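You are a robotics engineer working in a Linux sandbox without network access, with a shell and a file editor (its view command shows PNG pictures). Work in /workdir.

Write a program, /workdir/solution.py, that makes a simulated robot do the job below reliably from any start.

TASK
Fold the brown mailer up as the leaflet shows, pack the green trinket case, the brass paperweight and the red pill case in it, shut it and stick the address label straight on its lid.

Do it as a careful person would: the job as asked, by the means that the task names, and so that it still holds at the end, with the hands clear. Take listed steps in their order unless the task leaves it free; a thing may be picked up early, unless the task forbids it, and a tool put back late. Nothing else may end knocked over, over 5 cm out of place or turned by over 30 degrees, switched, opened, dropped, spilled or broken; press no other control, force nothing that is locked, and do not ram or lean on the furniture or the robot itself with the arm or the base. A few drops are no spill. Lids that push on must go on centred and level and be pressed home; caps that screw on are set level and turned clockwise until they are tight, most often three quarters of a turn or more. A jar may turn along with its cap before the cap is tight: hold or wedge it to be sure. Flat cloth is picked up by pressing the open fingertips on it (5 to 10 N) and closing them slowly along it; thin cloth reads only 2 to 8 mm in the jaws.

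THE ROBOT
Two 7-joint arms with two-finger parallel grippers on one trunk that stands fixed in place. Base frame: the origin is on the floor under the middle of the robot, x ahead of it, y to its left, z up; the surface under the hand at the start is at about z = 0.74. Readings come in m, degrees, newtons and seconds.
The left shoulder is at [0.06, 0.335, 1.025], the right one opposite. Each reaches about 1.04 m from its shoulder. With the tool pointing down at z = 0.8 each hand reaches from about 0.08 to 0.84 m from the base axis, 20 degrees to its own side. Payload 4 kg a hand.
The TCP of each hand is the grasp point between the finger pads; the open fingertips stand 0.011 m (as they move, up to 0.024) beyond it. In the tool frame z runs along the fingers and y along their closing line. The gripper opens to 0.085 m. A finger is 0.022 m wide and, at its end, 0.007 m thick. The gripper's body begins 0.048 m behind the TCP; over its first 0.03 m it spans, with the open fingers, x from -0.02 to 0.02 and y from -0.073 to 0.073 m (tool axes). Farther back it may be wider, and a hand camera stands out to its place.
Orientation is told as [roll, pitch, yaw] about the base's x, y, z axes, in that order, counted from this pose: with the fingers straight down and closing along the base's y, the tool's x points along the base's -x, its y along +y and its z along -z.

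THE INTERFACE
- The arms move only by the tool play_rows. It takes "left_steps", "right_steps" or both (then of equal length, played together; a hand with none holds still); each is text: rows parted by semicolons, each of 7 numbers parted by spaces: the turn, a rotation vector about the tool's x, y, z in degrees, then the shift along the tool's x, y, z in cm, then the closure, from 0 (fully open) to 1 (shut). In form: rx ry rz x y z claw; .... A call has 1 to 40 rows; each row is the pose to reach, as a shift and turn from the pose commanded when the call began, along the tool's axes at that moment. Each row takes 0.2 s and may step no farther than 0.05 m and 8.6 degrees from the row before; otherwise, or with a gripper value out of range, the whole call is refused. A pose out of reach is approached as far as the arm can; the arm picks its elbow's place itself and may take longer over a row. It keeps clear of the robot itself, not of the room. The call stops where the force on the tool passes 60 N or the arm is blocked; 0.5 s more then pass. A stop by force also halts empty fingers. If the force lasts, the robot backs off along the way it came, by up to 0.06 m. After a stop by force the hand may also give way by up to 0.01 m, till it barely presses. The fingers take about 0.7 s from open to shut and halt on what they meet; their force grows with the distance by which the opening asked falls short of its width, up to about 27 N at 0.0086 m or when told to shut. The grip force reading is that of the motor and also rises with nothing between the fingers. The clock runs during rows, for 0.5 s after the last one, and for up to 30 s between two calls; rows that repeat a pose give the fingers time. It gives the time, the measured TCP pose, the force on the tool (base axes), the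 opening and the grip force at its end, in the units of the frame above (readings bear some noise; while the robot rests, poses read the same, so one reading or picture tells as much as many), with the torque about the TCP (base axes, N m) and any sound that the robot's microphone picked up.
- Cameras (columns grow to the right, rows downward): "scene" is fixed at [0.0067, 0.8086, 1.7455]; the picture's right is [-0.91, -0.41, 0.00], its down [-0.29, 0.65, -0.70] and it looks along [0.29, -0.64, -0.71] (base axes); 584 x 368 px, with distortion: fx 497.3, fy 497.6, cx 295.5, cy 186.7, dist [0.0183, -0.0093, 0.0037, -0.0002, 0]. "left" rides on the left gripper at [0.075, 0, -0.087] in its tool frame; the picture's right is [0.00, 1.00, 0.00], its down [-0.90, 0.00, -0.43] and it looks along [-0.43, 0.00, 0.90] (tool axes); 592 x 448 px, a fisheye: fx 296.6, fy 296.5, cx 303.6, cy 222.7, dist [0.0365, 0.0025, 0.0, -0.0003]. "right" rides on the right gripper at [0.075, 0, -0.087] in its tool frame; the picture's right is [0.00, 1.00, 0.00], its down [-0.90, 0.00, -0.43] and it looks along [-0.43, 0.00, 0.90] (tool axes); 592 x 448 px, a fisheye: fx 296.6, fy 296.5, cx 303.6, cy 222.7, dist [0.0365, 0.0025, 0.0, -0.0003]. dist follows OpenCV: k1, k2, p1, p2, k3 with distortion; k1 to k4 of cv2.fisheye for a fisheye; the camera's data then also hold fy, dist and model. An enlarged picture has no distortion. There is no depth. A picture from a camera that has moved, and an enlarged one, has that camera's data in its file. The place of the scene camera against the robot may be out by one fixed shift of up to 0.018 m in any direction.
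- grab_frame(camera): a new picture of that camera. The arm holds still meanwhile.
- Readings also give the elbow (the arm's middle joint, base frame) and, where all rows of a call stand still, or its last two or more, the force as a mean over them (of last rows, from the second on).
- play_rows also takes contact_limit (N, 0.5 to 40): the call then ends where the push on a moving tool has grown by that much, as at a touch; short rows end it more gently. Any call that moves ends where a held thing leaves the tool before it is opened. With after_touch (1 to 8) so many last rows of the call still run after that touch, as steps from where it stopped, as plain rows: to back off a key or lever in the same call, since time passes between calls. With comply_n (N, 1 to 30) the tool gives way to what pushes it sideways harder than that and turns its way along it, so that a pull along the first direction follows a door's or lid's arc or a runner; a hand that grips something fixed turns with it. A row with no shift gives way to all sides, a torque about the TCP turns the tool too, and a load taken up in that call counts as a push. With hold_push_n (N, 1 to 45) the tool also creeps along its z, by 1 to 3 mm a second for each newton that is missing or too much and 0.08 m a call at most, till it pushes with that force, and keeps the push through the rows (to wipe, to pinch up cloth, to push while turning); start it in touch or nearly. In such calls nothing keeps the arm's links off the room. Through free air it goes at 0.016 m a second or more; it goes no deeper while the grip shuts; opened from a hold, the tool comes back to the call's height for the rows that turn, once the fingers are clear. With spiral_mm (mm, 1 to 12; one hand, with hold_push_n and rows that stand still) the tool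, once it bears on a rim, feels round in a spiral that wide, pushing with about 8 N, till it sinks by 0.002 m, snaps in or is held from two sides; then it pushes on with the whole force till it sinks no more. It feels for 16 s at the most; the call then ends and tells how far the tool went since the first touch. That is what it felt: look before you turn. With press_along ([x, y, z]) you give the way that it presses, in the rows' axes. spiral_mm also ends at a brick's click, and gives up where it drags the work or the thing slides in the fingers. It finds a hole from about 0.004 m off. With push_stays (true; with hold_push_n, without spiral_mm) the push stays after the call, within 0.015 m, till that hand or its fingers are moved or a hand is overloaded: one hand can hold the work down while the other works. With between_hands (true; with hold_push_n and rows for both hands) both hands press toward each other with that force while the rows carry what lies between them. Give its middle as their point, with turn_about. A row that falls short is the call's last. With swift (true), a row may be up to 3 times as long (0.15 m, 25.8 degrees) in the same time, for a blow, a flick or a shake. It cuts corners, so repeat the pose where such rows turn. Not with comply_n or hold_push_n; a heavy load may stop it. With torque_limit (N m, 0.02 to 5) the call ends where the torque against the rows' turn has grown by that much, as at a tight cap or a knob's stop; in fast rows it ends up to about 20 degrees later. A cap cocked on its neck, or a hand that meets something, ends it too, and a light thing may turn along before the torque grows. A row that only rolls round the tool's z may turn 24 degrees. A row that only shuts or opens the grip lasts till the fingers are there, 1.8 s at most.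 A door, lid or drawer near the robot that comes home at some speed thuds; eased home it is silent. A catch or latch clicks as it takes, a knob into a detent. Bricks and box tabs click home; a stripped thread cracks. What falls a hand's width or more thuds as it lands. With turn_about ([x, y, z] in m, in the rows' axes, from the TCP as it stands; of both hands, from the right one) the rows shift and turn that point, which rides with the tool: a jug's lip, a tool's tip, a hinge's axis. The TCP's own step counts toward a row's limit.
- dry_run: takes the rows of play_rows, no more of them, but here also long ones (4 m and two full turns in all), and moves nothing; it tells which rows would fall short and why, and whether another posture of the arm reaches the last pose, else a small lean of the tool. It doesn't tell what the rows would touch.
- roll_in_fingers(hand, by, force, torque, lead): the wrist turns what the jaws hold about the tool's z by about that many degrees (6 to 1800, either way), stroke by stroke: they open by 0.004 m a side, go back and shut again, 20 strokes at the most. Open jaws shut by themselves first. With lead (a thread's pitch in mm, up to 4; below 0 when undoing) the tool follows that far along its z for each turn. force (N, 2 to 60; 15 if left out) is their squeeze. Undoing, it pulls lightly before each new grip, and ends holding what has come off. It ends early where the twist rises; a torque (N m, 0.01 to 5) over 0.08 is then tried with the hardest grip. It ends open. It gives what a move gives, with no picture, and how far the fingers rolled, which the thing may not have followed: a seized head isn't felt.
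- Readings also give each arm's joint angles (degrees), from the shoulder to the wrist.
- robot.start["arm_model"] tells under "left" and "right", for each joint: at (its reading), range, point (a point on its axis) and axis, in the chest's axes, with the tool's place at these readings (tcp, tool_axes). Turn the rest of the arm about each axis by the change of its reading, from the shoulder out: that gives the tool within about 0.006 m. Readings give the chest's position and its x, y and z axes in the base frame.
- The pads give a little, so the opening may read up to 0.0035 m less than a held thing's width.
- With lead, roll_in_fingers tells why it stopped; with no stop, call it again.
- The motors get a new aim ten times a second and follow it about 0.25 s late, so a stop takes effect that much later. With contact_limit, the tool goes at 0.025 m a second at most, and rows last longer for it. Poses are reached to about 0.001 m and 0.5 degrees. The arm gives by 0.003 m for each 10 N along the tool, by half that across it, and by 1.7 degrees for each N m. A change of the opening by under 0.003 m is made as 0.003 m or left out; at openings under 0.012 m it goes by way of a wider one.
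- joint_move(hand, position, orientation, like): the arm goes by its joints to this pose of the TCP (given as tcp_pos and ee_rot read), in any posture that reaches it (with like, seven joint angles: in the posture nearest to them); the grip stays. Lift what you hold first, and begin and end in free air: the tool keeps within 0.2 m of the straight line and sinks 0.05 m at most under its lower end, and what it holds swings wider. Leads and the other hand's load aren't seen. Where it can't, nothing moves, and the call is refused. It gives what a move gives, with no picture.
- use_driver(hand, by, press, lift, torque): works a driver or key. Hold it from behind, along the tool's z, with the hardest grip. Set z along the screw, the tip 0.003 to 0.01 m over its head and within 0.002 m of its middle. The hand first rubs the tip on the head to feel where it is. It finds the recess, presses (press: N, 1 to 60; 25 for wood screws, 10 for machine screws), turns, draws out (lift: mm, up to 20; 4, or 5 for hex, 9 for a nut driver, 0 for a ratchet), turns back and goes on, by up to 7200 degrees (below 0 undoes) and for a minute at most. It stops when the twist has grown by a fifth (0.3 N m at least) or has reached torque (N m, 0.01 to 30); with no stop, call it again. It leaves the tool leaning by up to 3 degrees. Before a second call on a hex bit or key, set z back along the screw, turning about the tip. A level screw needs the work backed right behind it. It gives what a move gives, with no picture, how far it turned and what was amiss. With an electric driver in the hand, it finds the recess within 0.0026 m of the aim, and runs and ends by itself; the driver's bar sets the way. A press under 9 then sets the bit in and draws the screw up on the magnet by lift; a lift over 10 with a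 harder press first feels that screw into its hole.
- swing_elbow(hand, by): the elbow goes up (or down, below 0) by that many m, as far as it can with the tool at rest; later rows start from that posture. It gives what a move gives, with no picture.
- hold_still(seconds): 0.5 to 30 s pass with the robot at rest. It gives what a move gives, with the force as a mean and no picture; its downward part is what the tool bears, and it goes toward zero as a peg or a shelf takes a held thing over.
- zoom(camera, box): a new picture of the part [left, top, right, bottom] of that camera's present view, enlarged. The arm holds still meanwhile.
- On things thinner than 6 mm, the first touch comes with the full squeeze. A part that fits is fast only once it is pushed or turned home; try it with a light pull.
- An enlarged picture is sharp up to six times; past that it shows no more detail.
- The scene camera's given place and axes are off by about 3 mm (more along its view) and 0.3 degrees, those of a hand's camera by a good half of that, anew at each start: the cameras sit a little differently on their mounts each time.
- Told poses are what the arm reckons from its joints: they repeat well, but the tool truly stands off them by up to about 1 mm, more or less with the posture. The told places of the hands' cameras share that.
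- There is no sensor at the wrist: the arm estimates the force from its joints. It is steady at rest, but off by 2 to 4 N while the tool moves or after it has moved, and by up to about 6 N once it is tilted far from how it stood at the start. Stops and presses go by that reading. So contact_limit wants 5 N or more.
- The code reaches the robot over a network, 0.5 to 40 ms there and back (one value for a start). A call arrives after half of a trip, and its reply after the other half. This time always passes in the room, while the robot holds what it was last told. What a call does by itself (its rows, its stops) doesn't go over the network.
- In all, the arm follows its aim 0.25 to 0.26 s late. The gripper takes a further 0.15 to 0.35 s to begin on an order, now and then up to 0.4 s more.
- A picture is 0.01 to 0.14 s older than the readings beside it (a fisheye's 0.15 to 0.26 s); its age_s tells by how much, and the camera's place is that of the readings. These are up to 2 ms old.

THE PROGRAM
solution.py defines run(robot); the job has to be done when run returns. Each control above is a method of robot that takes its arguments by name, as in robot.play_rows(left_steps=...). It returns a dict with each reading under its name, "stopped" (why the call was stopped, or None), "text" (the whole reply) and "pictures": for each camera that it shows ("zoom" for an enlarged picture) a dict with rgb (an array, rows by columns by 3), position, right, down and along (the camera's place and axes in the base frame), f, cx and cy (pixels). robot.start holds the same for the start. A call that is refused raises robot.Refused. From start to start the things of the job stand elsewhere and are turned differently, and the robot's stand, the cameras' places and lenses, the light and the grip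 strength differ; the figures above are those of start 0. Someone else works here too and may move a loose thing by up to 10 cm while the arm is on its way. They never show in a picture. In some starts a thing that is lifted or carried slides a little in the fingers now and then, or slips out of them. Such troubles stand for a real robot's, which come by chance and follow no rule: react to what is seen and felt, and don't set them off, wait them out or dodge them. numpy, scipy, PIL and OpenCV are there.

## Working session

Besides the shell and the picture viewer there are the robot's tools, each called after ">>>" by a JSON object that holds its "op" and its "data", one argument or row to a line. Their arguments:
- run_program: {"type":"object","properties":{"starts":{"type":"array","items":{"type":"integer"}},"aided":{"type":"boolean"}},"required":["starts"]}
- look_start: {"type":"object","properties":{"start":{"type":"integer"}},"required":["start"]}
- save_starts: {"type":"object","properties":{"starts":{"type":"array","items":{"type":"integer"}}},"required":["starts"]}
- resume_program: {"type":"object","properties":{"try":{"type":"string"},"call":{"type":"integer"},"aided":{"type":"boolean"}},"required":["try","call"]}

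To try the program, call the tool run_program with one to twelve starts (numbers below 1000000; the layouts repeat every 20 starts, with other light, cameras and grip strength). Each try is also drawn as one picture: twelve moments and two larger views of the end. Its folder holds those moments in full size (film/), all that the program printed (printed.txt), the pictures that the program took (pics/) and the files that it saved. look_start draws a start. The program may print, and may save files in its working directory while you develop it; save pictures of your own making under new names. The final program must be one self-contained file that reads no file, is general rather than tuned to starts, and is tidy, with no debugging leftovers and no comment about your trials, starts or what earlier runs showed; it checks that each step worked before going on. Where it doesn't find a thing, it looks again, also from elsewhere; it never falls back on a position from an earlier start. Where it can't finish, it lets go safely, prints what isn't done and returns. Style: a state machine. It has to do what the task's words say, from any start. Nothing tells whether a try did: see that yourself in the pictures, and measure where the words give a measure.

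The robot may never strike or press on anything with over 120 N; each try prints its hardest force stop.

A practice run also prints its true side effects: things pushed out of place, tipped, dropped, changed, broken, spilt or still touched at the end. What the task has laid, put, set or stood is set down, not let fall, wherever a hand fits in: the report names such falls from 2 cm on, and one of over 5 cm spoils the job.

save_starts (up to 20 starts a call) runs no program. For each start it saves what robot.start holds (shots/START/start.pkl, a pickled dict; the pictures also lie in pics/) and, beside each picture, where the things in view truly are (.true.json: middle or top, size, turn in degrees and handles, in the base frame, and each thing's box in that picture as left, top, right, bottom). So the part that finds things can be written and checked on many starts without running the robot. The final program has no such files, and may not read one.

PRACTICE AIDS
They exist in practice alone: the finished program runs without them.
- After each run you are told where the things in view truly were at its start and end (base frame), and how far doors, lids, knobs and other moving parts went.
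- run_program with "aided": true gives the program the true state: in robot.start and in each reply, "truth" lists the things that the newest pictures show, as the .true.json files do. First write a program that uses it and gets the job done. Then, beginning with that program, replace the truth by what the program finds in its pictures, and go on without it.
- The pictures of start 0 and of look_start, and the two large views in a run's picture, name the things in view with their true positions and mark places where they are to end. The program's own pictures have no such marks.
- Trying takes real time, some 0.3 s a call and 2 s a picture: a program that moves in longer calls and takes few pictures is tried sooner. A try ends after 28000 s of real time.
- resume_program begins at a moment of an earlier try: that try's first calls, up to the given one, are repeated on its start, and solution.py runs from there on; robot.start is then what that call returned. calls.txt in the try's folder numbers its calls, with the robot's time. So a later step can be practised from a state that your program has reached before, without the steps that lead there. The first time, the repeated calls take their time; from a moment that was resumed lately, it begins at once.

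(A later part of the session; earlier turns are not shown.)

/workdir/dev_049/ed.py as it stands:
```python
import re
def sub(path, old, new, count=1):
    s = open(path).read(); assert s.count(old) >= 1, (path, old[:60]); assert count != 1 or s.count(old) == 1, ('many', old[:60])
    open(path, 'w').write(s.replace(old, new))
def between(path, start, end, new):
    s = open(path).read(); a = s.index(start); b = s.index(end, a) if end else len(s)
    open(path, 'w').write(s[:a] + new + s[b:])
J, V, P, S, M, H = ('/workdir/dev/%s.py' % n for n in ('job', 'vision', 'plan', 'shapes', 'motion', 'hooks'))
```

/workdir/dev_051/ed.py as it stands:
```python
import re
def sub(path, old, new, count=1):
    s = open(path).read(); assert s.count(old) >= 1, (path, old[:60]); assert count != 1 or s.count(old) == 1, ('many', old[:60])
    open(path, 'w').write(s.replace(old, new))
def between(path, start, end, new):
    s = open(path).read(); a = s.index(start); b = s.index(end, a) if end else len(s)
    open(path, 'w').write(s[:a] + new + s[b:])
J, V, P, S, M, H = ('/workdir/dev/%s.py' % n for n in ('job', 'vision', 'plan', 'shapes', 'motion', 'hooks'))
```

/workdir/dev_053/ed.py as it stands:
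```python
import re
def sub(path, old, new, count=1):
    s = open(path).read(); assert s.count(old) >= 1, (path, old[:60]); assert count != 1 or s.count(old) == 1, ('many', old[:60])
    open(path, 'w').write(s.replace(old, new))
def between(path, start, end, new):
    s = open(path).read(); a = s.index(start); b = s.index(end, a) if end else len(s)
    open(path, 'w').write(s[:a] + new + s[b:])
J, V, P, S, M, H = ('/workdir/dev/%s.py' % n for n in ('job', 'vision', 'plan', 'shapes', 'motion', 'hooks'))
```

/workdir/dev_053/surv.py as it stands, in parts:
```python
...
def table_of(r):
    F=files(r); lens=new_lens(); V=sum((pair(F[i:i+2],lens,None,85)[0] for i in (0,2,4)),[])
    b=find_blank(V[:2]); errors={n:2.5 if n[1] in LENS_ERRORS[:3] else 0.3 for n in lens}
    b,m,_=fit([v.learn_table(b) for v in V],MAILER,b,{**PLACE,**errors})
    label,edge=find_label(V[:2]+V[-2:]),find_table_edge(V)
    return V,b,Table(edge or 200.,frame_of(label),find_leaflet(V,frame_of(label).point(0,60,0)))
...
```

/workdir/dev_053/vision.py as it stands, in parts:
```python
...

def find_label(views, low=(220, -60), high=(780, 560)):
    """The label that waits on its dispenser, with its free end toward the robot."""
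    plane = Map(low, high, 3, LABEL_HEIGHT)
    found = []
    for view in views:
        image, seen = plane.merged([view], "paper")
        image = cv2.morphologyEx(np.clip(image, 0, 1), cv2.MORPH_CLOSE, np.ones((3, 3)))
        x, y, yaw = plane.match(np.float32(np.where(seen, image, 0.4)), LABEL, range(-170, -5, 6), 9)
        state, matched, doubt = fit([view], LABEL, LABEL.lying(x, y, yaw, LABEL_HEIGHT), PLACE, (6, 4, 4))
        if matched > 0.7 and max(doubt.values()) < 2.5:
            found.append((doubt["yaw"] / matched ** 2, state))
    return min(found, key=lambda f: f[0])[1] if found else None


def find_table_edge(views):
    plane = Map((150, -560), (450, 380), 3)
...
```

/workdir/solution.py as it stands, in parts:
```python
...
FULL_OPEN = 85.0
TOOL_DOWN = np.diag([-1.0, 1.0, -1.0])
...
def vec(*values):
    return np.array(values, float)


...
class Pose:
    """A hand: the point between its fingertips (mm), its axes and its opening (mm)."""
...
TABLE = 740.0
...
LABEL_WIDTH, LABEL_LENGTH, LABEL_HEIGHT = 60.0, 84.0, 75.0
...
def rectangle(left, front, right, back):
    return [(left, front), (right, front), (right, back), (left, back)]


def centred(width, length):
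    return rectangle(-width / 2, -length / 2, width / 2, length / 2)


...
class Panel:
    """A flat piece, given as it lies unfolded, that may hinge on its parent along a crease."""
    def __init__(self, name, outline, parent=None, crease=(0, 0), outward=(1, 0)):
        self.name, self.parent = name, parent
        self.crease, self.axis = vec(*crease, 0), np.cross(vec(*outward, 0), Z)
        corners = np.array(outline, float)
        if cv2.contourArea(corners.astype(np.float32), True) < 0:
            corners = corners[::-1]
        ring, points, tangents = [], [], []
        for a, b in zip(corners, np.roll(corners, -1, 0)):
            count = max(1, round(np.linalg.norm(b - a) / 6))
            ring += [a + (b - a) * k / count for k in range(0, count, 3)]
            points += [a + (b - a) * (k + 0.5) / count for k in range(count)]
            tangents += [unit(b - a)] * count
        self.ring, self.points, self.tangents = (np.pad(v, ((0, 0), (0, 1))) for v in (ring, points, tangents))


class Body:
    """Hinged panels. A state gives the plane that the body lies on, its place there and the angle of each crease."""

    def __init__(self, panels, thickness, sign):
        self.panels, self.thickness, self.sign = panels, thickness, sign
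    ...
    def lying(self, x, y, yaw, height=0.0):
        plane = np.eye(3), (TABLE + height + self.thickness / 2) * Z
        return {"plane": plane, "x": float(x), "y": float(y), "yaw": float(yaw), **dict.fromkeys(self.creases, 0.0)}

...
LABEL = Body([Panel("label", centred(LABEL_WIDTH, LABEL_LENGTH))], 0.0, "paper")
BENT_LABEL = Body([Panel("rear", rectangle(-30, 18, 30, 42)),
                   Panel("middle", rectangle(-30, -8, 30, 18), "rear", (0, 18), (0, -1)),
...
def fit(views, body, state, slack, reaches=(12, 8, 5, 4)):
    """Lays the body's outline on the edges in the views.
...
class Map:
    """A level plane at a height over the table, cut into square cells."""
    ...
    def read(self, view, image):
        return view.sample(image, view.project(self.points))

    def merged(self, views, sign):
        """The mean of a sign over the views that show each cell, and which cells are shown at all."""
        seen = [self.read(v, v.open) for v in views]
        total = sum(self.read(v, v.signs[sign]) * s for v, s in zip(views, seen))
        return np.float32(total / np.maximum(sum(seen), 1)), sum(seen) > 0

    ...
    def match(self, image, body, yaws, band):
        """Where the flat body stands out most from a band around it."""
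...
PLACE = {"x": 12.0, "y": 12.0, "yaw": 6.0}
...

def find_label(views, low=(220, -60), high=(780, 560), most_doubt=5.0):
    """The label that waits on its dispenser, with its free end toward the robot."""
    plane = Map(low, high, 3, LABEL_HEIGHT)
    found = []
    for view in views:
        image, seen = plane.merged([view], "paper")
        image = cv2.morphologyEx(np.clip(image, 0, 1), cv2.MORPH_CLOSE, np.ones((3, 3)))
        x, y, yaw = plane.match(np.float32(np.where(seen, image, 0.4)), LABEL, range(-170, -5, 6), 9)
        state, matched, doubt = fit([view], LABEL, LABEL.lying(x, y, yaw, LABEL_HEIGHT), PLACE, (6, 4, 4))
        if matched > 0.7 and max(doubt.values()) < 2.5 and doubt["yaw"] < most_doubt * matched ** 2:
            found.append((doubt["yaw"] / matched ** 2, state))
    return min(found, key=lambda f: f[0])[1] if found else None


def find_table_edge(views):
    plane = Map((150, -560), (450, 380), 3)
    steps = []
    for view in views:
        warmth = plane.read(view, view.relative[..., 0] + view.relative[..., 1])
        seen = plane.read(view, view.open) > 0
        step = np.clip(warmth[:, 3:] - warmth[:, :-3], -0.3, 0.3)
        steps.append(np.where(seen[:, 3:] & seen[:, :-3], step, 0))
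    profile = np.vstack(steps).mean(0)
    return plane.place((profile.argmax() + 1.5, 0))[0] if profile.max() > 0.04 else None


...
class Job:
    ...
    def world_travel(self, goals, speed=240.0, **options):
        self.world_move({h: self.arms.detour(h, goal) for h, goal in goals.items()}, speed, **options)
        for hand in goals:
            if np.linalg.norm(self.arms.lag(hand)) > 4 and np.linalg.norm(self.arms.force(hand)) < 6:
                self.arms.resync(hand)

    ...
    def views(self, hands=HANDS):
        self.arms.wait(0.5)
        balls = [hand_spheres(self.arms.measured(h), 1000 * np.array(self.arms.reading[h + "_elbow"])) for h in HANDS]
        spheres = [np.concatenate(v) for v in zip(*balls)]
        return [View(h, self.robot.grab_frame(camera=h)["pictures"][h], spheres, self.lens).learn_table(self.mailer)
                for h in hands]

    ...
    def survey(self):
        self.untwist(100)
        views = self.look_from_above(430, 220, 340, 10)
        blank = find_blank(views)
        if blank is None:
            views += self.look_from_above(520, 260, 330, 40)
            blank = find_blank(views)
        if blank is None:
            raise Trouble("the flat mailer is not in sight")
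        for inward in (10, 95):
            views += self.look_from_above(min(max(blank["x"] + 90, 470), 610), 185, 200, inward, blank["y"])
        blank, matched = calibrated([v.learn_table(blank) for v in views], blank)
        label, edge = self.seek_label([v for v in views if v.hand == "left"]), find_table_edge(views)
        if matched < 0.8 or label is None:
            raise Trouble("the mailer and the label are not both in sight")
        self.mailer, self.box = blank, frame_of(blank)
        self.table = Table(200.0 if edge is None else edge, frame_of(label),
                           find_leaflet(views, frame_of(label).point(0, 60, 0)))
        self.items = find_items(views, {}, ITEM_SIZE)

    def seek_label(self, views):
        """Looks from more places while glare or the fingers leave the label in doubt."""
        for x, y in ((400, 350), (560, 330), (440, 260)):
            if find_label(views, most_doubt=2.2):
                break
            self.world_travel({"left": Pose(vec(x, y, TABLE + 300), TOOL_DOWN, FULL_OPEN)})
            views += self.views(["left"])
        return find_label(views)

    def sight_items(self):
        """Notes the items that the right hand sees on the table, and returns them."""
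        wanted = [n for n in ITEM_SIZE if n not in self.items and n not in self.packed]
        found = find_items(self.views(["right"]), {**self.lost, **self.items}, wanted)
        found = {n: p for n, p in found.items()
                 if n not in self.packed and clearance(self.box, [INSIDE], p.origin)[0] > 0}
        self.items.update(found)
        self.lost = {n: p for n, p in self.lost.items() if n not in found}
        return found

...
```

```bash
cd /workdir && rm -rf /tmp/lab/0[34]* && cat > /tmp/e3.py <<'E'
exec(open('/workdir/dev/ed.py').read())
between(V,'def find_label(','def find_table_edge','''def find_label(views, low=(220, -60), high=(780, 560)):
    """The label that waits on its dispenser, by its free end; under its rear part a plate may glare as white as it."""
    plane = Map(low, high, 3, LABEL_HEIGHT)
    found = []
    for view in views:
        image, seen = plane.merged([view], "paper")
        image = cv2.morphologyEx(np.clip(image, 0, 1), cv2.MORPH_CLOSE, np.ones((3, 3)))
        x, y, yaw = plane.match(np.float32(np.where(seen, image, 0.4)), LABEL_AND_ROLL, range(-170, -5, 6), 9)
        state, matched, doubt = fit([view], FREE_END, LABEL.lying(x, y, yaw, LABEL_HEIGHT), PLACE, (10, 6, 4, 4))
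        if matched > 0.87 and max(doubt.values()) < 2.5:
            found.append((doubt["yaw"], state))
    return min(found, key=lambda f: f[0])[1] if found else None


''')
sub(S,'''for v in (ring, points, tangents))
''','''for v in (ring, points, tangents))

    def edged_up_to(self, back):
        kept = self.points[:, 1] < back
        self.points, self.tangents = self.points[kept], self.tangents[kept]
        return self
''')
sub(S,'''BENT_LABEL = Body(''','''FREE_END = Body([Panel("label", centred(LABEL_WIDTH, LABEL_LENGTH)).edged_up_to(8)], 0.0, "paper")
LABEL_AND_ROLL = Body([Panel("strip", rectangle(-30, -42, 30, 122))], 0.0, "paper")
BENT_LABEL = Body(''')
between(J,'    def seek_label(','    def sight_items','''    def seek_label(self, views):
        """Looks for the label in the left hand's views, and then from other places."""
        label = find_label([v for v in views if v.hand == "left"])
        for x, y in ((400, 350), (560, 330), (440, 260)):
            if label is None:
                self.world_travel({"left": Pose(vec(x, y, TABLE + 300), TOOL_DOWN, FULL_OPEN)})
                label = find_label(self.views(["left"]))
        return label

''')
sub(J,'''self.seek_label([v for v in views if v.hand == "left"])''','''self.seek_label(views)''')
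E
python3 /tmp/e3.py; sed -i 's/find_label(V\[:2\]+V\[-2:\])/find_label(V[::2])/' dev/surv.py; awk 'length>120' dev/{shapes,vision,job}.py; cat dev/{motion,shapes,vision,plan,job,main}.py > solution.py; cat >> solution.py <<'E'


_watch, _count = Job.watch_label, [0]
def _failing(self, views):
    r = _watch(self, views)
    _count[0] += 1
    print("watch", self.ways_tried, None if r is None else round(r, 1))
    return None if _count[0] <= 2 else r
Job.watch_label = _failing
E
```

```text
(no output)
```

>>> {"op": "run_program", "data": {
  "starts": [125,155,144,131]
}}

```text
start 125: the program ran to its end; ended at 842 s after 499 calls; force stops 0; side effects: none; picture: runs/056_start125/film.png
truly, at the start (base frame, m): brown mailer middle [0.472, -0.053, 0.741], turned -66.0 degrees; green trinket case middle [0.578, -0.314, 0.748], turned -72.0 degrees; brown mailer inside top [0.476, -0.051, 0.743], turned -66.0 degrees; brass paperweight middle [0.416, -0.333, 0.748], turned -119.0 degrees; red pill case middle [0.374, -0.231, 0.749], turned 150.0 degrees; address label middle [0.396, 0.278, 0.815], turned -77.0 degrees; brown mailer right inner wall middle [0.551, -0.233, 0.741], turned to 0.0 degrees (shut 90.0, open 0.0); brown mailer right wall top middle [0.539, -0.204, 0.741], turned to 0.0 degrees (shut 90.0, open 0.0); brown mailer right front ear middle [0.446, -0.201, 0.741], turned to -0.0 degrees (shut 90.0, open 0.0); brown mailer right outer wall middle [0.526, -0.174, 0.741], turned to -0.0 degrees (shut 90.0, open 0.0); brown mailer back wall middle [0.551, -0.019, 0.741], turned to -0.0 degrees (shut 90.0, open 0.0); brown mailer left back ear middle [0.499, 0.095, 0.741], turned to 0.0 degrees (shut 90.0, open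 0.0); brown mailer right back ear middle [0.6, -0.133, 0.741], turned to 0.0 degrees (shut 90.0, open 0.0); brown mailer left lid wing middle [0.583, 0.119, 0.741], turned to 0.0 degrees (shut 90.0, open 0.0); brown mailer lid middle [0.628, 0.015, 0.741], turned to -0.0 degrees (shut 90.0, open 0.0); brown mailer left outer wall middle [0.419, 0.068, 0.741], turned to -0.0 degrees (shut 90.0, open 0.0)
truly, at the end (base frame, m): address label middle [0.528, -0.094, 0.799], turned -86.0 degrees; brown mailer lid middle [0.525, -0.072, 0.797], turned to 91.5 degrees (shut 90.0, open 0.0); brown mailer left wall top middle [0.518, 0.028, 0.8], turned to 88.8 degrees (shut 90.0, open 0.0); brown mailer right wall top middle [0.531, -0.172, 0.799], turned to 90.9 degrees (shut 90.0, open 0.0); brown mailer left lid wing middle [0.52, 0.017, 0.776], turned to 96.1 degrees (shut 90.0, open 0.0); brown mailer left inner wall middle [0.519, 0.024, 0.771], turned to 90.4 degrees (shut 90.0, open 0.0); brown mailer back wall middle [0.581, -0.069, 0.771], turned to 90.9 degrees (shut 90.0, open 0.0); brown mailer left outer wall middle [0.518, 0.031, 0.771], turned to 89.5 degrees (shut 90.0, open 0.0); brown mailer tuck flap middle [0.471, -0.076, 0.769], turned to 88.0 degrees (shut 90.0, open 0.0); brown mailer front wall middle [0.468, -0.076, 0.77], turned to 89.4 degrees (shut 90.0, open 0.0); brown mailer left front ear middle [0.486, 0.025, 0.769], turned to 89.5 degrees (shut 90.0, open 0.0); brown mailer right outer wall middle [0.531, -0.176, 0.771], turned to 89.5 degrees (shut 90.0, open 0.0); brown mailer right lid wing middle [0.531, -0.162, 0.776], turned to 96.4 degrees (shut 90.0, open 0.0); brown mailer right inner wall middle [0.531, -0.169, 0.771], turned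 to 88.4 degrees (shut 90.0, open 0.0); label dispenser middle [0.469, 0.295, 0.782], turned -77.0 degrees; mailer leaflet middle [0.948, -0.009, 0.873], turned -101.0 degrees
truly, parts that move: brown mailer right inner wall turns from 90 (shut) to 0 (open) degrees: 0 at the start, 0 to 127.7 on the way, 88.4 at the end; brown mailer right wall top turns from 90 (shut) to 0 (open) degrees: 0 at the start, 0 to 94 on the way, 90.9 at the end; brown mailer right front ear turns from 90 (shut) to 0 (open) degrees: -0 at the start, -73.8 to 150 on the way, 89.5 at the end; brown mailer right outer wall turns from 90 (shut) to 0 (open) degrees: -0 at the start, -0 to 90.5 on the way, 89.5 at the end; brown mailer back wall turns from 90 (shut) to 0 (open) degrees: -0 at the start, -0 to 151.3 on the way, 90.9 at the end; brown mailer left back ear turns from 90 (shut) to 0 (open) degrees: 0 at the start, -40.8 to 150.5 on the way, 89.5 at the end; brown mailer right back ear turns from 90 (shut) to 0 (open) degrees: 0 at the start, -40.8 to 149.3 on the way, 89.5 at the end; brown mailer left lid wing turns from 90 (shut) to 0 (open) degrees: 0 at the start, 0 to 167.6 on the way, 96.1 at the end
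watch [(1, 50)] 0.2
Could not take the label: the label is not in sight.
watch [(1, 50), (-1, 70)] 0.9
Could not take the label: the label is not in sight.
watch [(1, 50), (-1, 70), (1, 60)] 0.9
watch [(1, 50), (-1, 70), (1, 60)] 0.1
The mailer is packed and shut; the label lies 0.6 degrees askew.

start 155: the program ran to its end; ended at 842 s after 509 calls; force stops 0; side effects: none; picture: runs/056_start155/film.png
truly, at the start (base frame, m): brown mailer middle [0.482, 0.016, 0.741], turned -90.0 degrees; green trinket case middle [0.529, -0.37, 0.748], turned -72.0 degrees; brown mailer inside top [0.486, 0.016, 0.743], turned -90.0 degrees; brass paperweight middle [0.67, -0.165, 0.748], turned -21.0 degrees; red pill case middle [0.392, -0.294, 0.749], turned -93.0 degrees; address label middle [0.564, 0.278, 0.815], turned -63.0 degrees; brown mailer left back ear middle [0.566, 0.141, 0.741], turned to 0.0 degrees (shut 90.0, open 0.0); brown mailer left outer wall middle [0.482, 0.149, 0.741], turned to -0.0 degrees (shut 90.0, open 0.0); brown mailer left wall top middle [0.482, 0.181, 0.741], turned to 0.0 degrees (shut 90.0, open 0.0); brown mailer left inner wall middle [0.483, 0.213, 0.741], turned to 0.0 degrees (shut 90.0, open 0.0); brown mailer back wall middle [0.567, 0.016, 0.741], turned to -0.0 degrees (shut 90.0, open 0.0); brown mailer left lid wing middle [0.652, 0.129, 0.741], turned to 0.0 degrees (shut 90.0, open 0.0); brown mailer left front ear middle [0.398, 0.141, 0.741], turned to -0.0 degrees (shut 90.0, open 0.0); label dispenser middle [0.63, 0.312, 0.782], turned -63.0 degrees; brown mailer lid middle [0.651, 0.015, 0.741], turned to -0.0 degrees (shut 90.0, open 0.0); brown mailer front wall middle [0.396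, 0.017, 0.741], turned to 0.0 degrees (shut 90.0, open 0.0)
truly, at the end (base frame, m): address label middle [0.526, -0.091, 0.799], turned -86.0 degrees; brown mailer lid middle [0.525, -0.07, 0.797], turned to 91.5 degrees (shut 90.0, open 0.0); brown mailer left wall top middle [0.518, 0.03, 0.8], turned to 89.6 degrees (shut 90.0, open 0.0); brown mailer right wall top middle [0.531, -0.17, 0.8], turned to 89.9 degrees (shut 90.0, open 0.0); brown mailer left lid wing middle [0.519, 0.019, 0.776], turned to 97.1 degrees (shut 90.0, open 0.0); brown mailer back wall middle [0.58, -0.067, 0.771], turned to 90.9 degrees (shut 90.0, open 0.0); brown mailer left inner wall middle [0.518, 0.026, 0.771], turned to 89.6 degrees (shut 90.0, open 0.0); brown mailer left outer wall middle [0.518, 0.033, 0.771], turned to 89.5 degrees (shut 90.0, open 0.0); brown mailer front wall middle [0.468, -0.074, 0.77], turned to 89.4 degrees (shut 90.0, open 0.0); brown mailer tuck flap middle [0.471, -0.074, 0.769], turned to 88.0 degrees (shut 90.0, open 0.0); brown mailer right outer wall middle [0.531, -0.174, 0.771], turned to 89.5 degrees (shut 90.0, open 0.0); brown mailer right lid wing middle [0.531, -0.16, 0.776], turned to 95.8 degrees (shut 90.0, open 0.0); brown mailer right inner wall middle [0.53, -0.167, 0.771], turned to 89.4 degrees (shut 90.0, open 0.0); mailer leaflet middle [0.902, -0.12, 0.873], turned -101.0 degrees; label dispenser middle [0.63, 0.312, 0.782], turned -63.0 degrees
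truly, parts that move: brown mailer left back ear turns from 90 (shut) to 0 (open) degrees: 0 at the start, -40.8 to 148.8 on the way, 89.5 at the end; brown mailer left outer wall turns from 90 (shut) to 0 (open) degrees: -0 at the start, -0.1 to 90.5 on the way, 89.5 at the end; brown mailer left wall top turns from 90 (shut) to 0 (open) degrees: 0 at the start, -0.1 to 93.2 on the way, 89.6 at the end; brown mailer left inner wall turns from 90 (shut) to 0 (open) degrees: 0 at the start, 0 to 125.4 on the way, 89.6 at the end; brown mailer back wall turns from 90 (shut) to 0 (open) degrees: -0 at the start, -0 to 151.3 on the way, 90.9 at the end; brown mailer left lid wing turns from 90 (shut) to 0 (open) degrees: 0 at the start, 0 to 166.6 on the way, 97.1 at the end; brown mailer left front ear turns from 90 (shut) to 0 (open) degrees: -0 at the start, -74.3 to 152.6 on the way, 89.5 at the end; brown mailer lid turns from 90 (shut) to 0 (open) degrees: -0 at the start, -16.6 to 91.5 on the way, 91.5 at the end
Could not lock the right wall: the right wall's tabs have not clicked home.
watch [(-1, 70)] 2.1
Could not take the label: the label is not in sight.
watch [(-1, 70), (1, 50)] 1.3
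Could not take the label: the label is not in sight.
watch [(-1, 70), (1, 50), (1, 60)] 0.5
watch [(-1, 70), (1, 50), (1, 60)] 0.1
The mailer is packed and shut; the label lies -0.1 degrees askew.

start 144: the program ran to its end; ended at 799 s after 466 calls; force stops 0; side effects: none; picture: runs/056_start144/film.png
truly, at the start (base frame, m): brown mailer middle [0.432, 0.124, 0.741], turned -81.0 degrees; green trinket case middle [0.651, -0.071, 0.748], turned -139.0 degrees; brown mailer inside top [0.436, 0.125, 0.743], turned -81.0 degrees; brass paperweight middle [0.337, -0.184, 0.748], turned -6.0 degrees; red pill case middle [0.502, -0.138, 0.749], turned -131.0 degrees; address label middle [0.354, 0.39, 0.815], turned -62.0 degrees; brown mailer left back ear middle [0.494, 0.261, 0.741], turned to 0.0 degrees (shut 90.0, open 0.0); brown mailer left outer wall middle [0.41, 0.255, 0.741], turned to -0.0 degrees (shut 90.0, open 0.0); brown mailer left wall top middle [0.405, 0.287, 0.741], turned to 0.0 degrees (shut 90.0, open 0.0); label dispenser middle [0.42, 0.424, 0.782], turned -62.0 degrees; brown mailer left inner wall middle [0.399, 0.318, 0.741], turned to 0.0 degrees (shut 90.0, open 0.0); brown mailer left lid wing middle [0.581, 0.264, 0.741], turned to 0.0 degrees (shut 90.0, open 0.0); brown mailer left front ear middle [0.328, 0.233, 0.741], turned to -0.0 degrees (shut 90.0, open 0.0); brown mailer back wall middle [0.516, 0.138, 0.741], turned to -0.0 degrees (shut 90.0, open 0.0); brown mailer right inner wall middle [0.464, -0.07, 0.741], turned to 0.0 degrees (shut 90.0, open 0.0); brown mailer right wall top middle [0.459, -0.039, 0.741], turned to 0.0 degrees (shut 90.0, open 0.0)
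truly, at the end (base frame, m): address label middle [0.521, -0.115, 0.799], turned -86.0 degrees; brown mailer lid middle [0.518, -0.093, 0.797], turned to 91.5 degrees (shut 90.0, open 0.0); brown mailer left wall top middle [0.512, 0.007, 0.8], turned to 89.7 degrees (shut 90.0, open 0.0); brown mailer right wall top middle [0.523, -0.193, 0.799], turned to 91.0 degrees (shut 90.0, open 0.0); brown mailer left lid wing middle [0.513, -0.003, 0.776], turned to 95.8 degrees (shut 90.0, open 0.0); brown mailer left inner wall middle [0.512, 0.003, 0.771], turned to 89.5 degrees (shut 90.0, open 0.0); brown mailer back wall middle [0.573, -0.09, 0.771], turned to 90.9 degrees (shut 90.0, open 0.0); brown mailer left outer wall middle [0.512, 0.01, 0.771], turned to 89.5 degrees (shut 90.0, open 0.0); brown mailer tuck flap middle [0.464, -0.096, 0.769], turned to 88.0 degrees (shut 90.0, open 0.0); brown mailer front wall middle [0.461, -0.096, 0.77], turned to 89.4 degrees (shut 90.0, open 0.0); brown mailer right outer wall middle [0.523, -0.196, 0.771], turned to 89.5 degrees (shut 90.0, open 0.0); brown mailer right lid wing middle [0.523, -0.183, 0.776], turned to 95.6 degrees (shut 90.0, open 0.0); brown mailer right inner wall middle [0.523, -0.189, 0.771], turned to 88.3 degrees (shut 90.0, open 0.0); mailer leaflet middle [0.859, 0.069, 0.873], turned -91.0 degrees
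truly, parts that move: brown mailer left back ear turns from 90 (shut) to 0 (open) degrees: 0 at the start, -42.4 to 150.3 on the way, 89.5 at the end; brown mailer left outer wall turns from 90 (shut) to 0 (open) degrees: -0 at the start, -0.1 to 90.5 on the way, 89.5 at the end; brown mailer left wall top turns from 90 (shut) to 0 (open) degrees: 0 at the start, 0 to 93 on the way, 89.7 at the end; brown mailer left inner wall turns from 90 (shut) to 0 (open) degrees: 0 at the start, 0 to 128.3 on the way, 89.5 at the end; brown mailer left lid wing turns from 90 (shut) to 0 (open) degrees: 0 at the start, 0 to 166.7 on the way, 95.8 at the end; brown mailer left front ear turns from 90 (shut) to 0 (open) degrees: -0 at the start, -73.4 to 150.9 on the way, 89.5 at the end; brown mailer back wall turns from 90 (shut) to 0 (open) degrees: -0 at the start, -0 to 151.8 on the way, 90.9 at the end; brown mailer right inner wall turns from 90 (shut) to 0 (open) degrees: 0 at the start, 0 to 129.7 on the way, 88.3 at the end
watch [(1, 50)] 0.6
Could not take the label: the label is not in sight.
watch [(1, 50), (-1, 70)] 0.7
Could not take the label: the label is not in sight.
watch [(1, 50), (-1, 70), (1, 60)] 0.7
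watch [(1, 50), (-1, 70), (1, 60)] 0.1
The mailer is packed and shut; the label lies 0.7 degrees askew.

start 131: the program ran to its end; ended at 803 s after 476 calls; force stops 0; side effects: none; picture: runs/056_start131/film.png
truly, at the start (base frame, m): brown mailer middle [0.536, -0.157, 0.741], turned -85.0 degrees; green trinket case middle [0.54, -0.479, 0.748], turned -130.0 degrees; brown mailer inside top [0.54, -0.157, 0.743], turned -85.0 degrees; brass paperweight middle [0.651, -0.48, 0.748], turned -11.0 degrees; red pill case middle [0.409, -0.388, 0.749], turned -131.0 degrees; address label middle [0.652, 0.113, 0.815], turned -88.0 degrees; brown mailer left front ear middle [0.442, -0.039, 0.741], turned to -0.0 degrees (shut 90.0, open 0.0); brown mailer left wall top middle [0.523, 0.007, 0.741], turned to 0.0 degrees (shut 90.0, open 0.0); brown mailer left inner wall middle [0.52, 0.039, 0.741], turned to 0.0 degrees (shut 90.0, open 0.0); brown mailer left outer wall middle [0.526, -0.025, 0.741], turned to -0.0 degrees (shut 90.0, open 0.0); brown mailer front wall middle [0.451, -0.164, 0.741], turned to 0.0 degrees (shut 90.0, open 0.0); brown mailer right inner wall middle [0.552, -0.353, 0.741], turned to 0.0 degrees (shut 90.0, open 0.0); brown mailer right front ear middle [0.462, -0.288, 0.741], turned to -0.0 degrees (shut 90.0, open 0.0); brown mailer right wall top middle [0.55, -0.321, 0.741], turned to 0.0 degrees (shut 90.0, open 0.0); brown mailer left back ear middle [0.61, -0.026, 0.741], turned to 0.0 degrees (shut 90.0, open 0.0); brown mailer right outer wall middle [0.547, -0.289, 0.741], turned to -0.0 degrees (shut 90.0, open 0.0)
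truly, at the end (base frame, m): brown mailer middle [0.523, -0.099, 0.741], turned -87.0 degrees; address label middle [0.525, -0.118, 0.799], turned -87.0 degrees; brown mailer right wall top middle [0.529, -0.199, 0.799], turned to 91.1 degrees (shut 90.0, open 0.0); brown mailer lid middle [0.523, -0.099, 0.797], turned to 91.5 degrees (shut 90.0, open 0.0); brown mailer right lid wing middle [0.529, -0.189, 0.776], turned to 96.6 degrees (shut 90.0, open 0.0); brown mailer left wall top middle [0.517, 0.001, 0.8], turned to 87.7 degrees (shut 90.0, open 0.0); brown mailer right inner wall middle [0.528, -0.196, 0.771], turned to 88.2 degrees (shut 90.0, open 0.0); brown mailer right outer wall middle [0.529, -0.203, 0.771], turned to 89.5 degrees (shut 90.0, open 0.0); brown mailer back wall middle [0.579, -0.096, 0.771], turned to 90.9 degrees (shut 90.0, open 0.0); brown mailer left outer wall middle [0.517, 0.004, 0.771], turned to 89.5 degrees (shut 90.0, open 0.0); brown mailer left lid wing middle [0.518, -0.01, 0.776], turned to 95.5 degrees (shut 90.0, open 0.0); brown mailer left inner wall middle [0.517, -0.003, 0.771], turned to 91.6 degrees (shut 90.0, open 0.0); brown mailer tuck flap middle [0.469, -0.103, 0.769], turned to 88.1 degrees (shut 90.0, open 0.0); brown mailer front wall middle [0.466, -0.103, 0.77], turned to 89.4 degrees (shut 90.0, open 0.0); label dispenser middle [0.726, 0.116, 0.782], turned -88.0 degrees; mailer leaflet middle [0.972, -0.169, 0.873], turned -84.0 degrees
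truly, parts that move: brown mailer left front ear turns from 90 (shut) to 0 (open) degrees: -0 at the start, -74.4 to 150.6 on the way, 89.5 at the end; brown mailer left wall top turns from 90 (shut) to 0 (open) degrees: 0 at the start, 0 to 91.6 on the way, 87.7 at the end; brown mailer left inner wall turns from 90 (shut) to 0 (open) degrees: 0 at the start, 0 to 125.6 on the way, 91.6 at the end; brown mailer left outer wall turns from 90 (shut) to 0 (open) degrees: -0 at the start, -0.1 to 90.5 on the way, 89.5 at the end; brown mailer front wall turns from 90 (shut) to 0 (open) degrees: 0 at the start, 0 to 159.7 on the way, 89.4 at the end; brown mailer right inner wall turns from 90 (shut) to 0 (open) degrees: 0 at the start, 0 to 128.3 on the way, 88.2 at the end; brown mailer right front ear turns from 90 (shut) to 0 (open) degrees: -0 at the start, -74.4 to 149.7 on the way, 89.5 at the end; brown mailer right wall top turns from 90 (shut) to 0 (open) degrees: 0 at the start, 0 to 94 on the way, 91.1 at the end
watch [(-1, 40)] 1.0
Could not take the label: the label is not in sight.
watch [(-1, 40), (-1, 50)] 0.2
Could not take the label: the label is not in sight.
watch [(-1, 40), (-1, 50), (-1, 60)] 0.2
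watch [(-1, 40), (-1, 50), (-1, 60)] 0.1
The mailer is packed and shut; the label lies -0.1 degrees askew.
```

```bash
cd /workdir && cat dev/{motion,shapes,vision,plan,job,main}.py > solution.py; rm -rf dev_056; cp -r dev dev_056; ls runs/056_start155; grep -n -i "click\|heard" runs/056_start155/calls.txt | head; sed -n '225,300p' runs/056_start155/calls.txt | cut -c1-150
```

```text
calls.txt
film
film.png
pics
printed.txt
solution.py
225 361.2 s grab_frame
226 366.2 s play_rows
227 367.2 s hold_still
228 367.2 s grab_frame
229 367.3 s grab_frame
230 368.8 s play_rows
231 370.1 s play_rows
232 371.1 s hold_still
233 371.2 s grab_frame
234 371.2 s grab_frame
235 373.6 s play_rows
236 374.6 s hold_still
237 374.7 s grab_frame
238 374.7 s grab_frame
239 375.8 s play_rows
240 376.9 s play_rows
241 377.9 s play_rows
242 379.6 s play_rows
243 381.1 s play_rows
244 382.1 s hold_still
245 382.1 s grab_frame
246 382.2 s grab_frame
247 386.8 s play_rows
248 388.1 s play_rows
249 390.6 s play_rows
250 394.4 s play_rows
251 395.4 s play_rows
252 396.8 s play_rows
253 398.1 s play_rows
254 399.2 s play_rows
255 400.1 s play_rows
256 401.4 s play_rows
257 402.8 s play_rows
258 405.7 s play_rows
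259 407.9 s play_rows
260 408.9 s hold_still
261 408.9 s grab_frame
262 409.0 s grab_frame
263 412.3 s play_rows
264 414.2 s play_rows
265 416.4 s play_rows
266 418.5 s play_rows
267 421.0 s play_rows
268 422.0 s hold_still
269 422.0 s grab_frame
270 422.1 s grab_frame
271 425.5 s play_rows
272 426.6 s hold_still
273 426.6 s grab_frame
274 426.6 s grab_frame
275 428.0 s play_rows
276 429.3 s play_rows
277 430.3 s hold_still
278 430.4 s grab_frame
279 430.4 s grab_frame
280 434.1 s play_rows
281 436.2 s play_rows
282 439.2 s play_rows
283 442.0 s play_rows
284 443.7 s play_rows
285 445.0 s play_rows
286 447.9 s play_rows
287 450.8 s play_rows
288 452.9 s play_rows
289 455.1 s play_rows
290 456.1 s hold_still
291 456.1 s grab_frame
292 456.1 s grab_frame
293 459.3 s play_rows
294 462.2 s play_rows
295 464.5 s play_rows
296 465.6 s hold_still
297 465.6 s grab_frame
298 467.1 s play_rows
299 468.6 s play_rows
300 469.9 s play_rows
```

```bash
cd /workdir && python3 - <<'E'
import cv2,numpy as np
d='runs/056_start155/pics/'
ims=[cv2.imread(d+n+'.png') for n in ('245_left','246_right','261_left','262_right','291_left','292_right')]
cv2.imwrite('v.png',np.vstack([np.hstack(ims[0::2]),np.hstack(ims[1::2])]))
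E
```

```text
[ WARN:0@0.016] global loadsave.cpp:275 findDecoder imread_('runs/056_start155/pics/245_left.png'): can't open/read file: check file path/integrity
[ WARN:0@0.016] global loadsave.cpp:275 findDecoder imread_('runs/056_start155/pics/246_right.png'): can't open/read file: check file path/integrity
[ WARN:0@0.043] global loadsave.cpp:275 findDecoder imread_('runs/056_start155/pics/291_left.png'): can't open/read file: check file path/integrity
[ WARN:0@0.043] global loadsave.cpp:275 findDecoder imread_('runs/056_start155/pics/292_right.png'): can't open/read file: check file path/integrity
Traceback (most recent call last):
  File "<stdin>", line 4, in <module>
ValueError: all the input arrays must have same number of dimensions, but the array at index 0 has 1 dimension(s) and the array at index 1 has 3 dimension(s)
```

View /workdir/v.png

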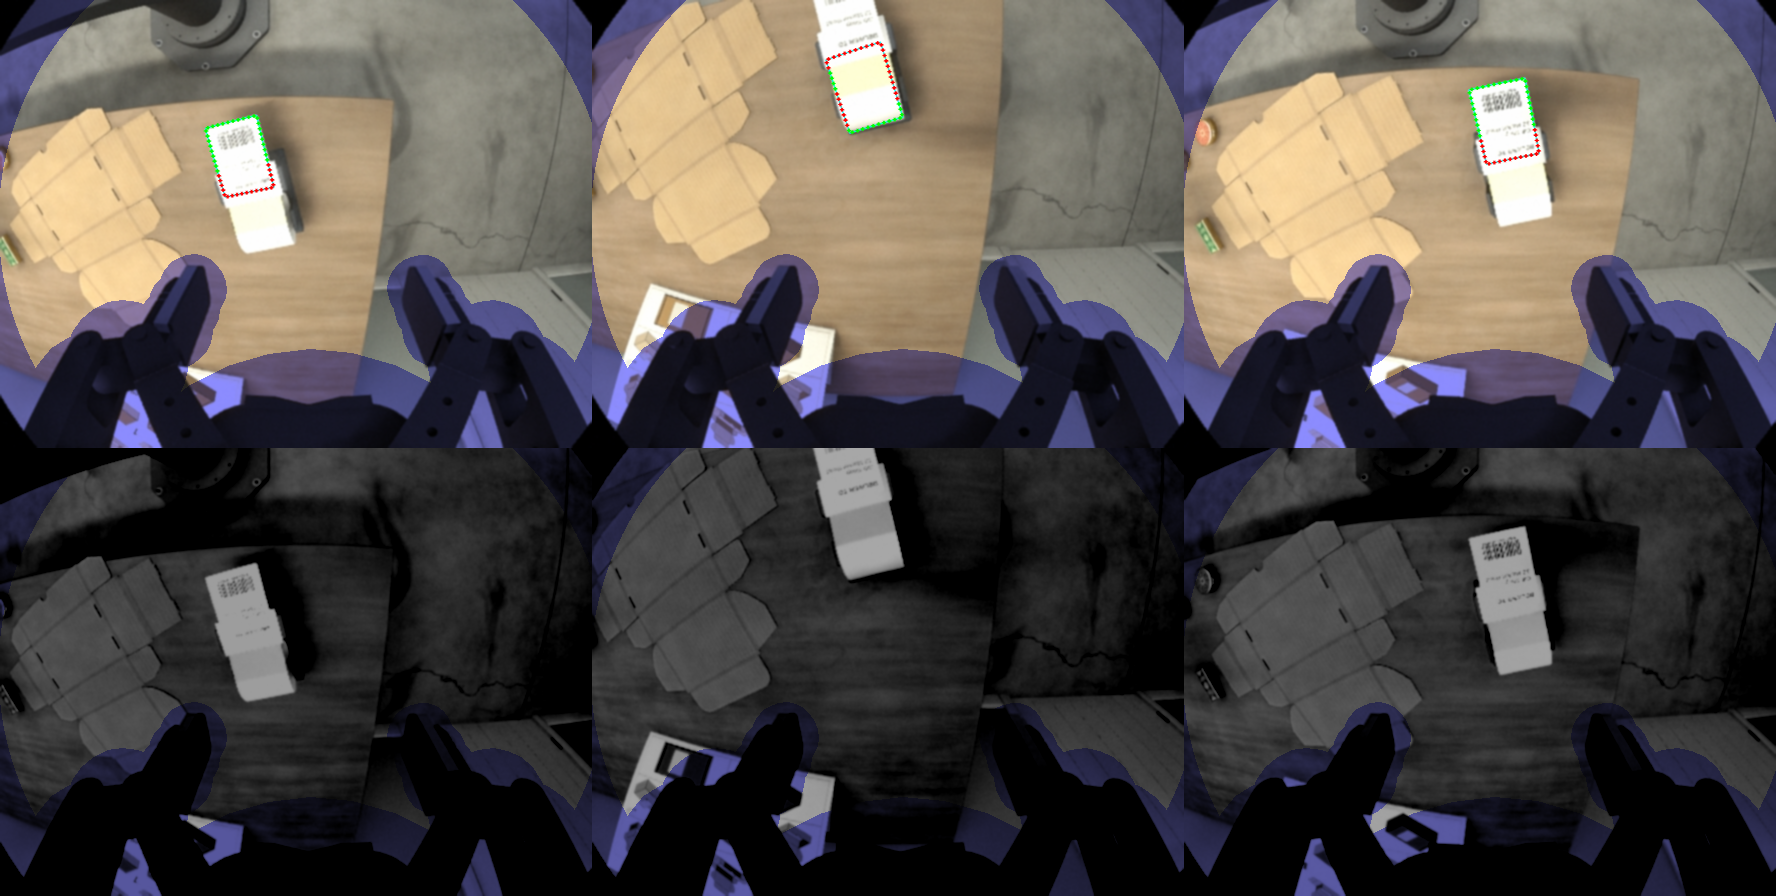

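```bash
cd /workdir && ls runs/056_start155/pics | grep png | awk -F_ '$1>228 && $1<305' | tr '\n' ' '; python3 - <<'E'
import cv2,numpy as np,glob
d='runs/056_start155/pics/'
F=sorted(glob.glob(d+'*.png'))
def near(k,h): return min([f for f in F if h in f],key=lambda f:abs(int(f.split('/')[-1][:3])-k))
N=[near(k,h) for k in (245,261,291) for h in ('left','right')]; print(N)
ims=[cv2.imread(n) for n in N]
cv2.imwrite('v.png',np.vstack([np.hstack(ims[0::2]),np.hstack(ims[1::2])]))
E
```

```text
233_left.png 234_right.png 249_left.png 250_right.png 254_left.png 255_right.png 261_left.png 262_right.png 265_left.png 266_right.png 270_left.png 271_right.png 274_left.png 275_right.png 283_left.png 284_right.png 300_left.png 301_right.png ['runs/056_start155/pics/249_left.png', 'runs/056_start155/pics/250_right.png', 'runs/056_start155/pics/261_left.png', 'runs/056_start155/pics/262_right.png', 'runs/056_start155/pics/283_left.png', 'runs/056_start155/pics/284_right.png']
```

View /workdir/v.png

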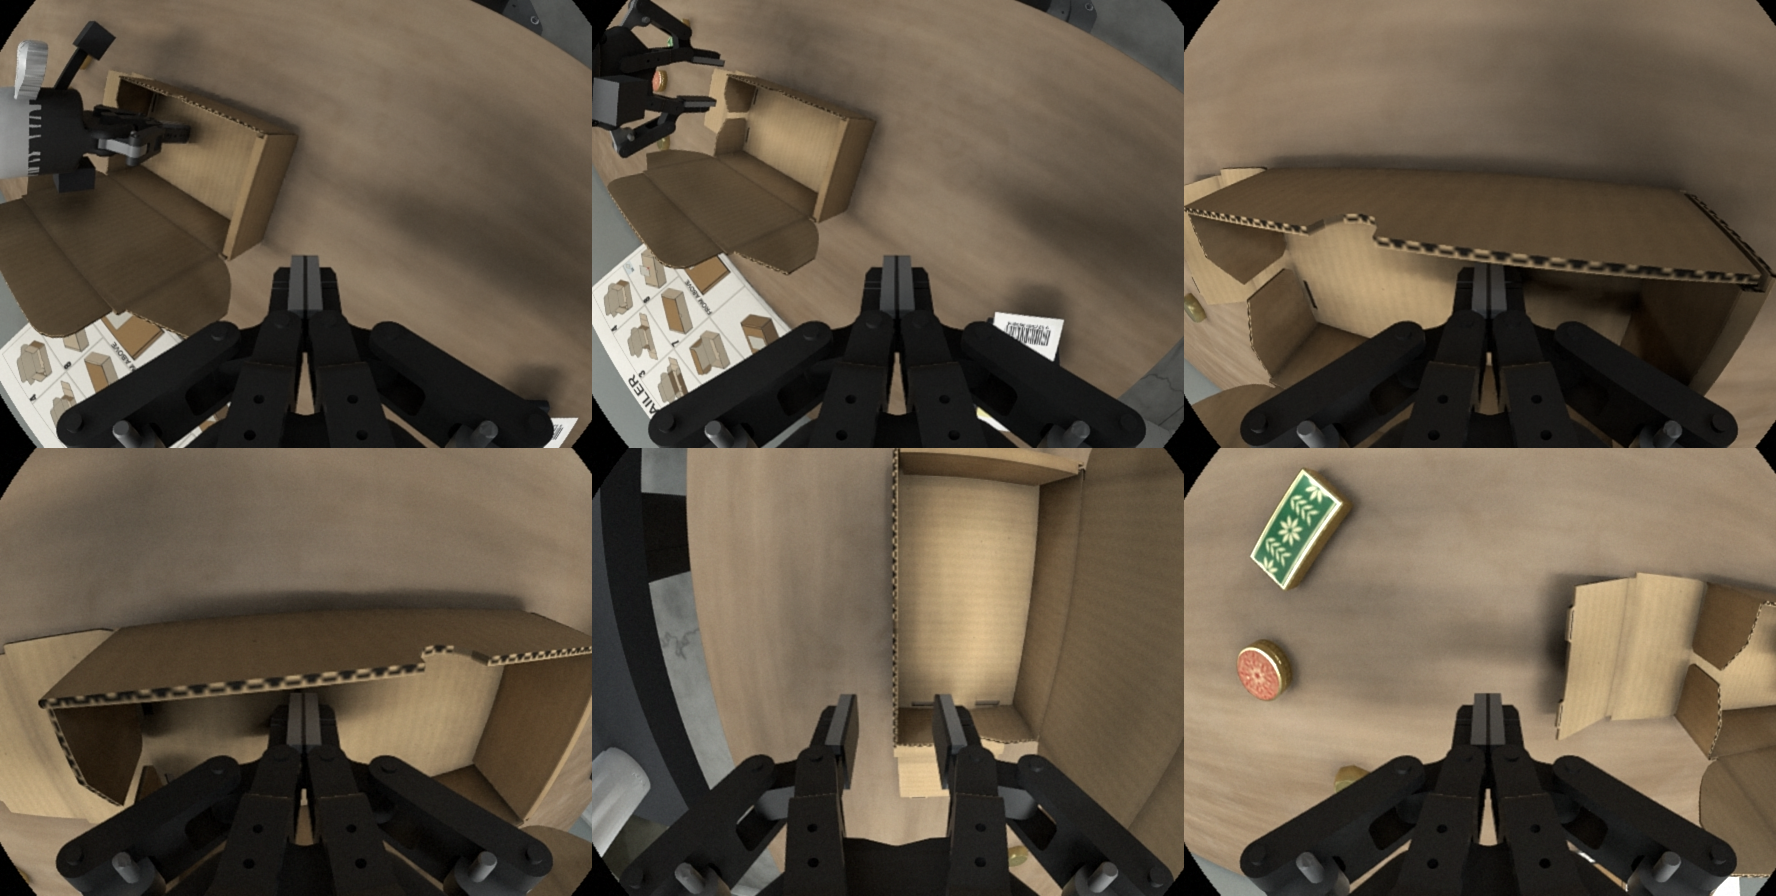

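```bash
cd /workdir && python3 - <<'E'
import cv2,numpy as np,glob
d='runs/056_start155/pics/'
F=sorted(glob.glob(d+'*.png'))
def near(k,h): return min([f for f in F if h in f],key=lambda f:abs(int(f.split('/')[-1][:3])-k))
N=[near(k,h) for k in (300,308,331) for h in ('left','right')]; print(N)
ims=[cv2.imread(n) for n in N]
cv2.imwrite('v.png',np.vstack([np.hstack(ims[0::2]),np.hstack(ims[1::2])]))
E
```

```text
['runs/056_start155/pics/300_left.png', 'runs/056_start155/pics/301_right.png', 'runs/056_start155/pics/308_left.png', 'runs/056_start155/pics/309_right.png', 'runs/056_start155/pics/332_left.png', 'runs/056_start155/pics/333_right.png']
```

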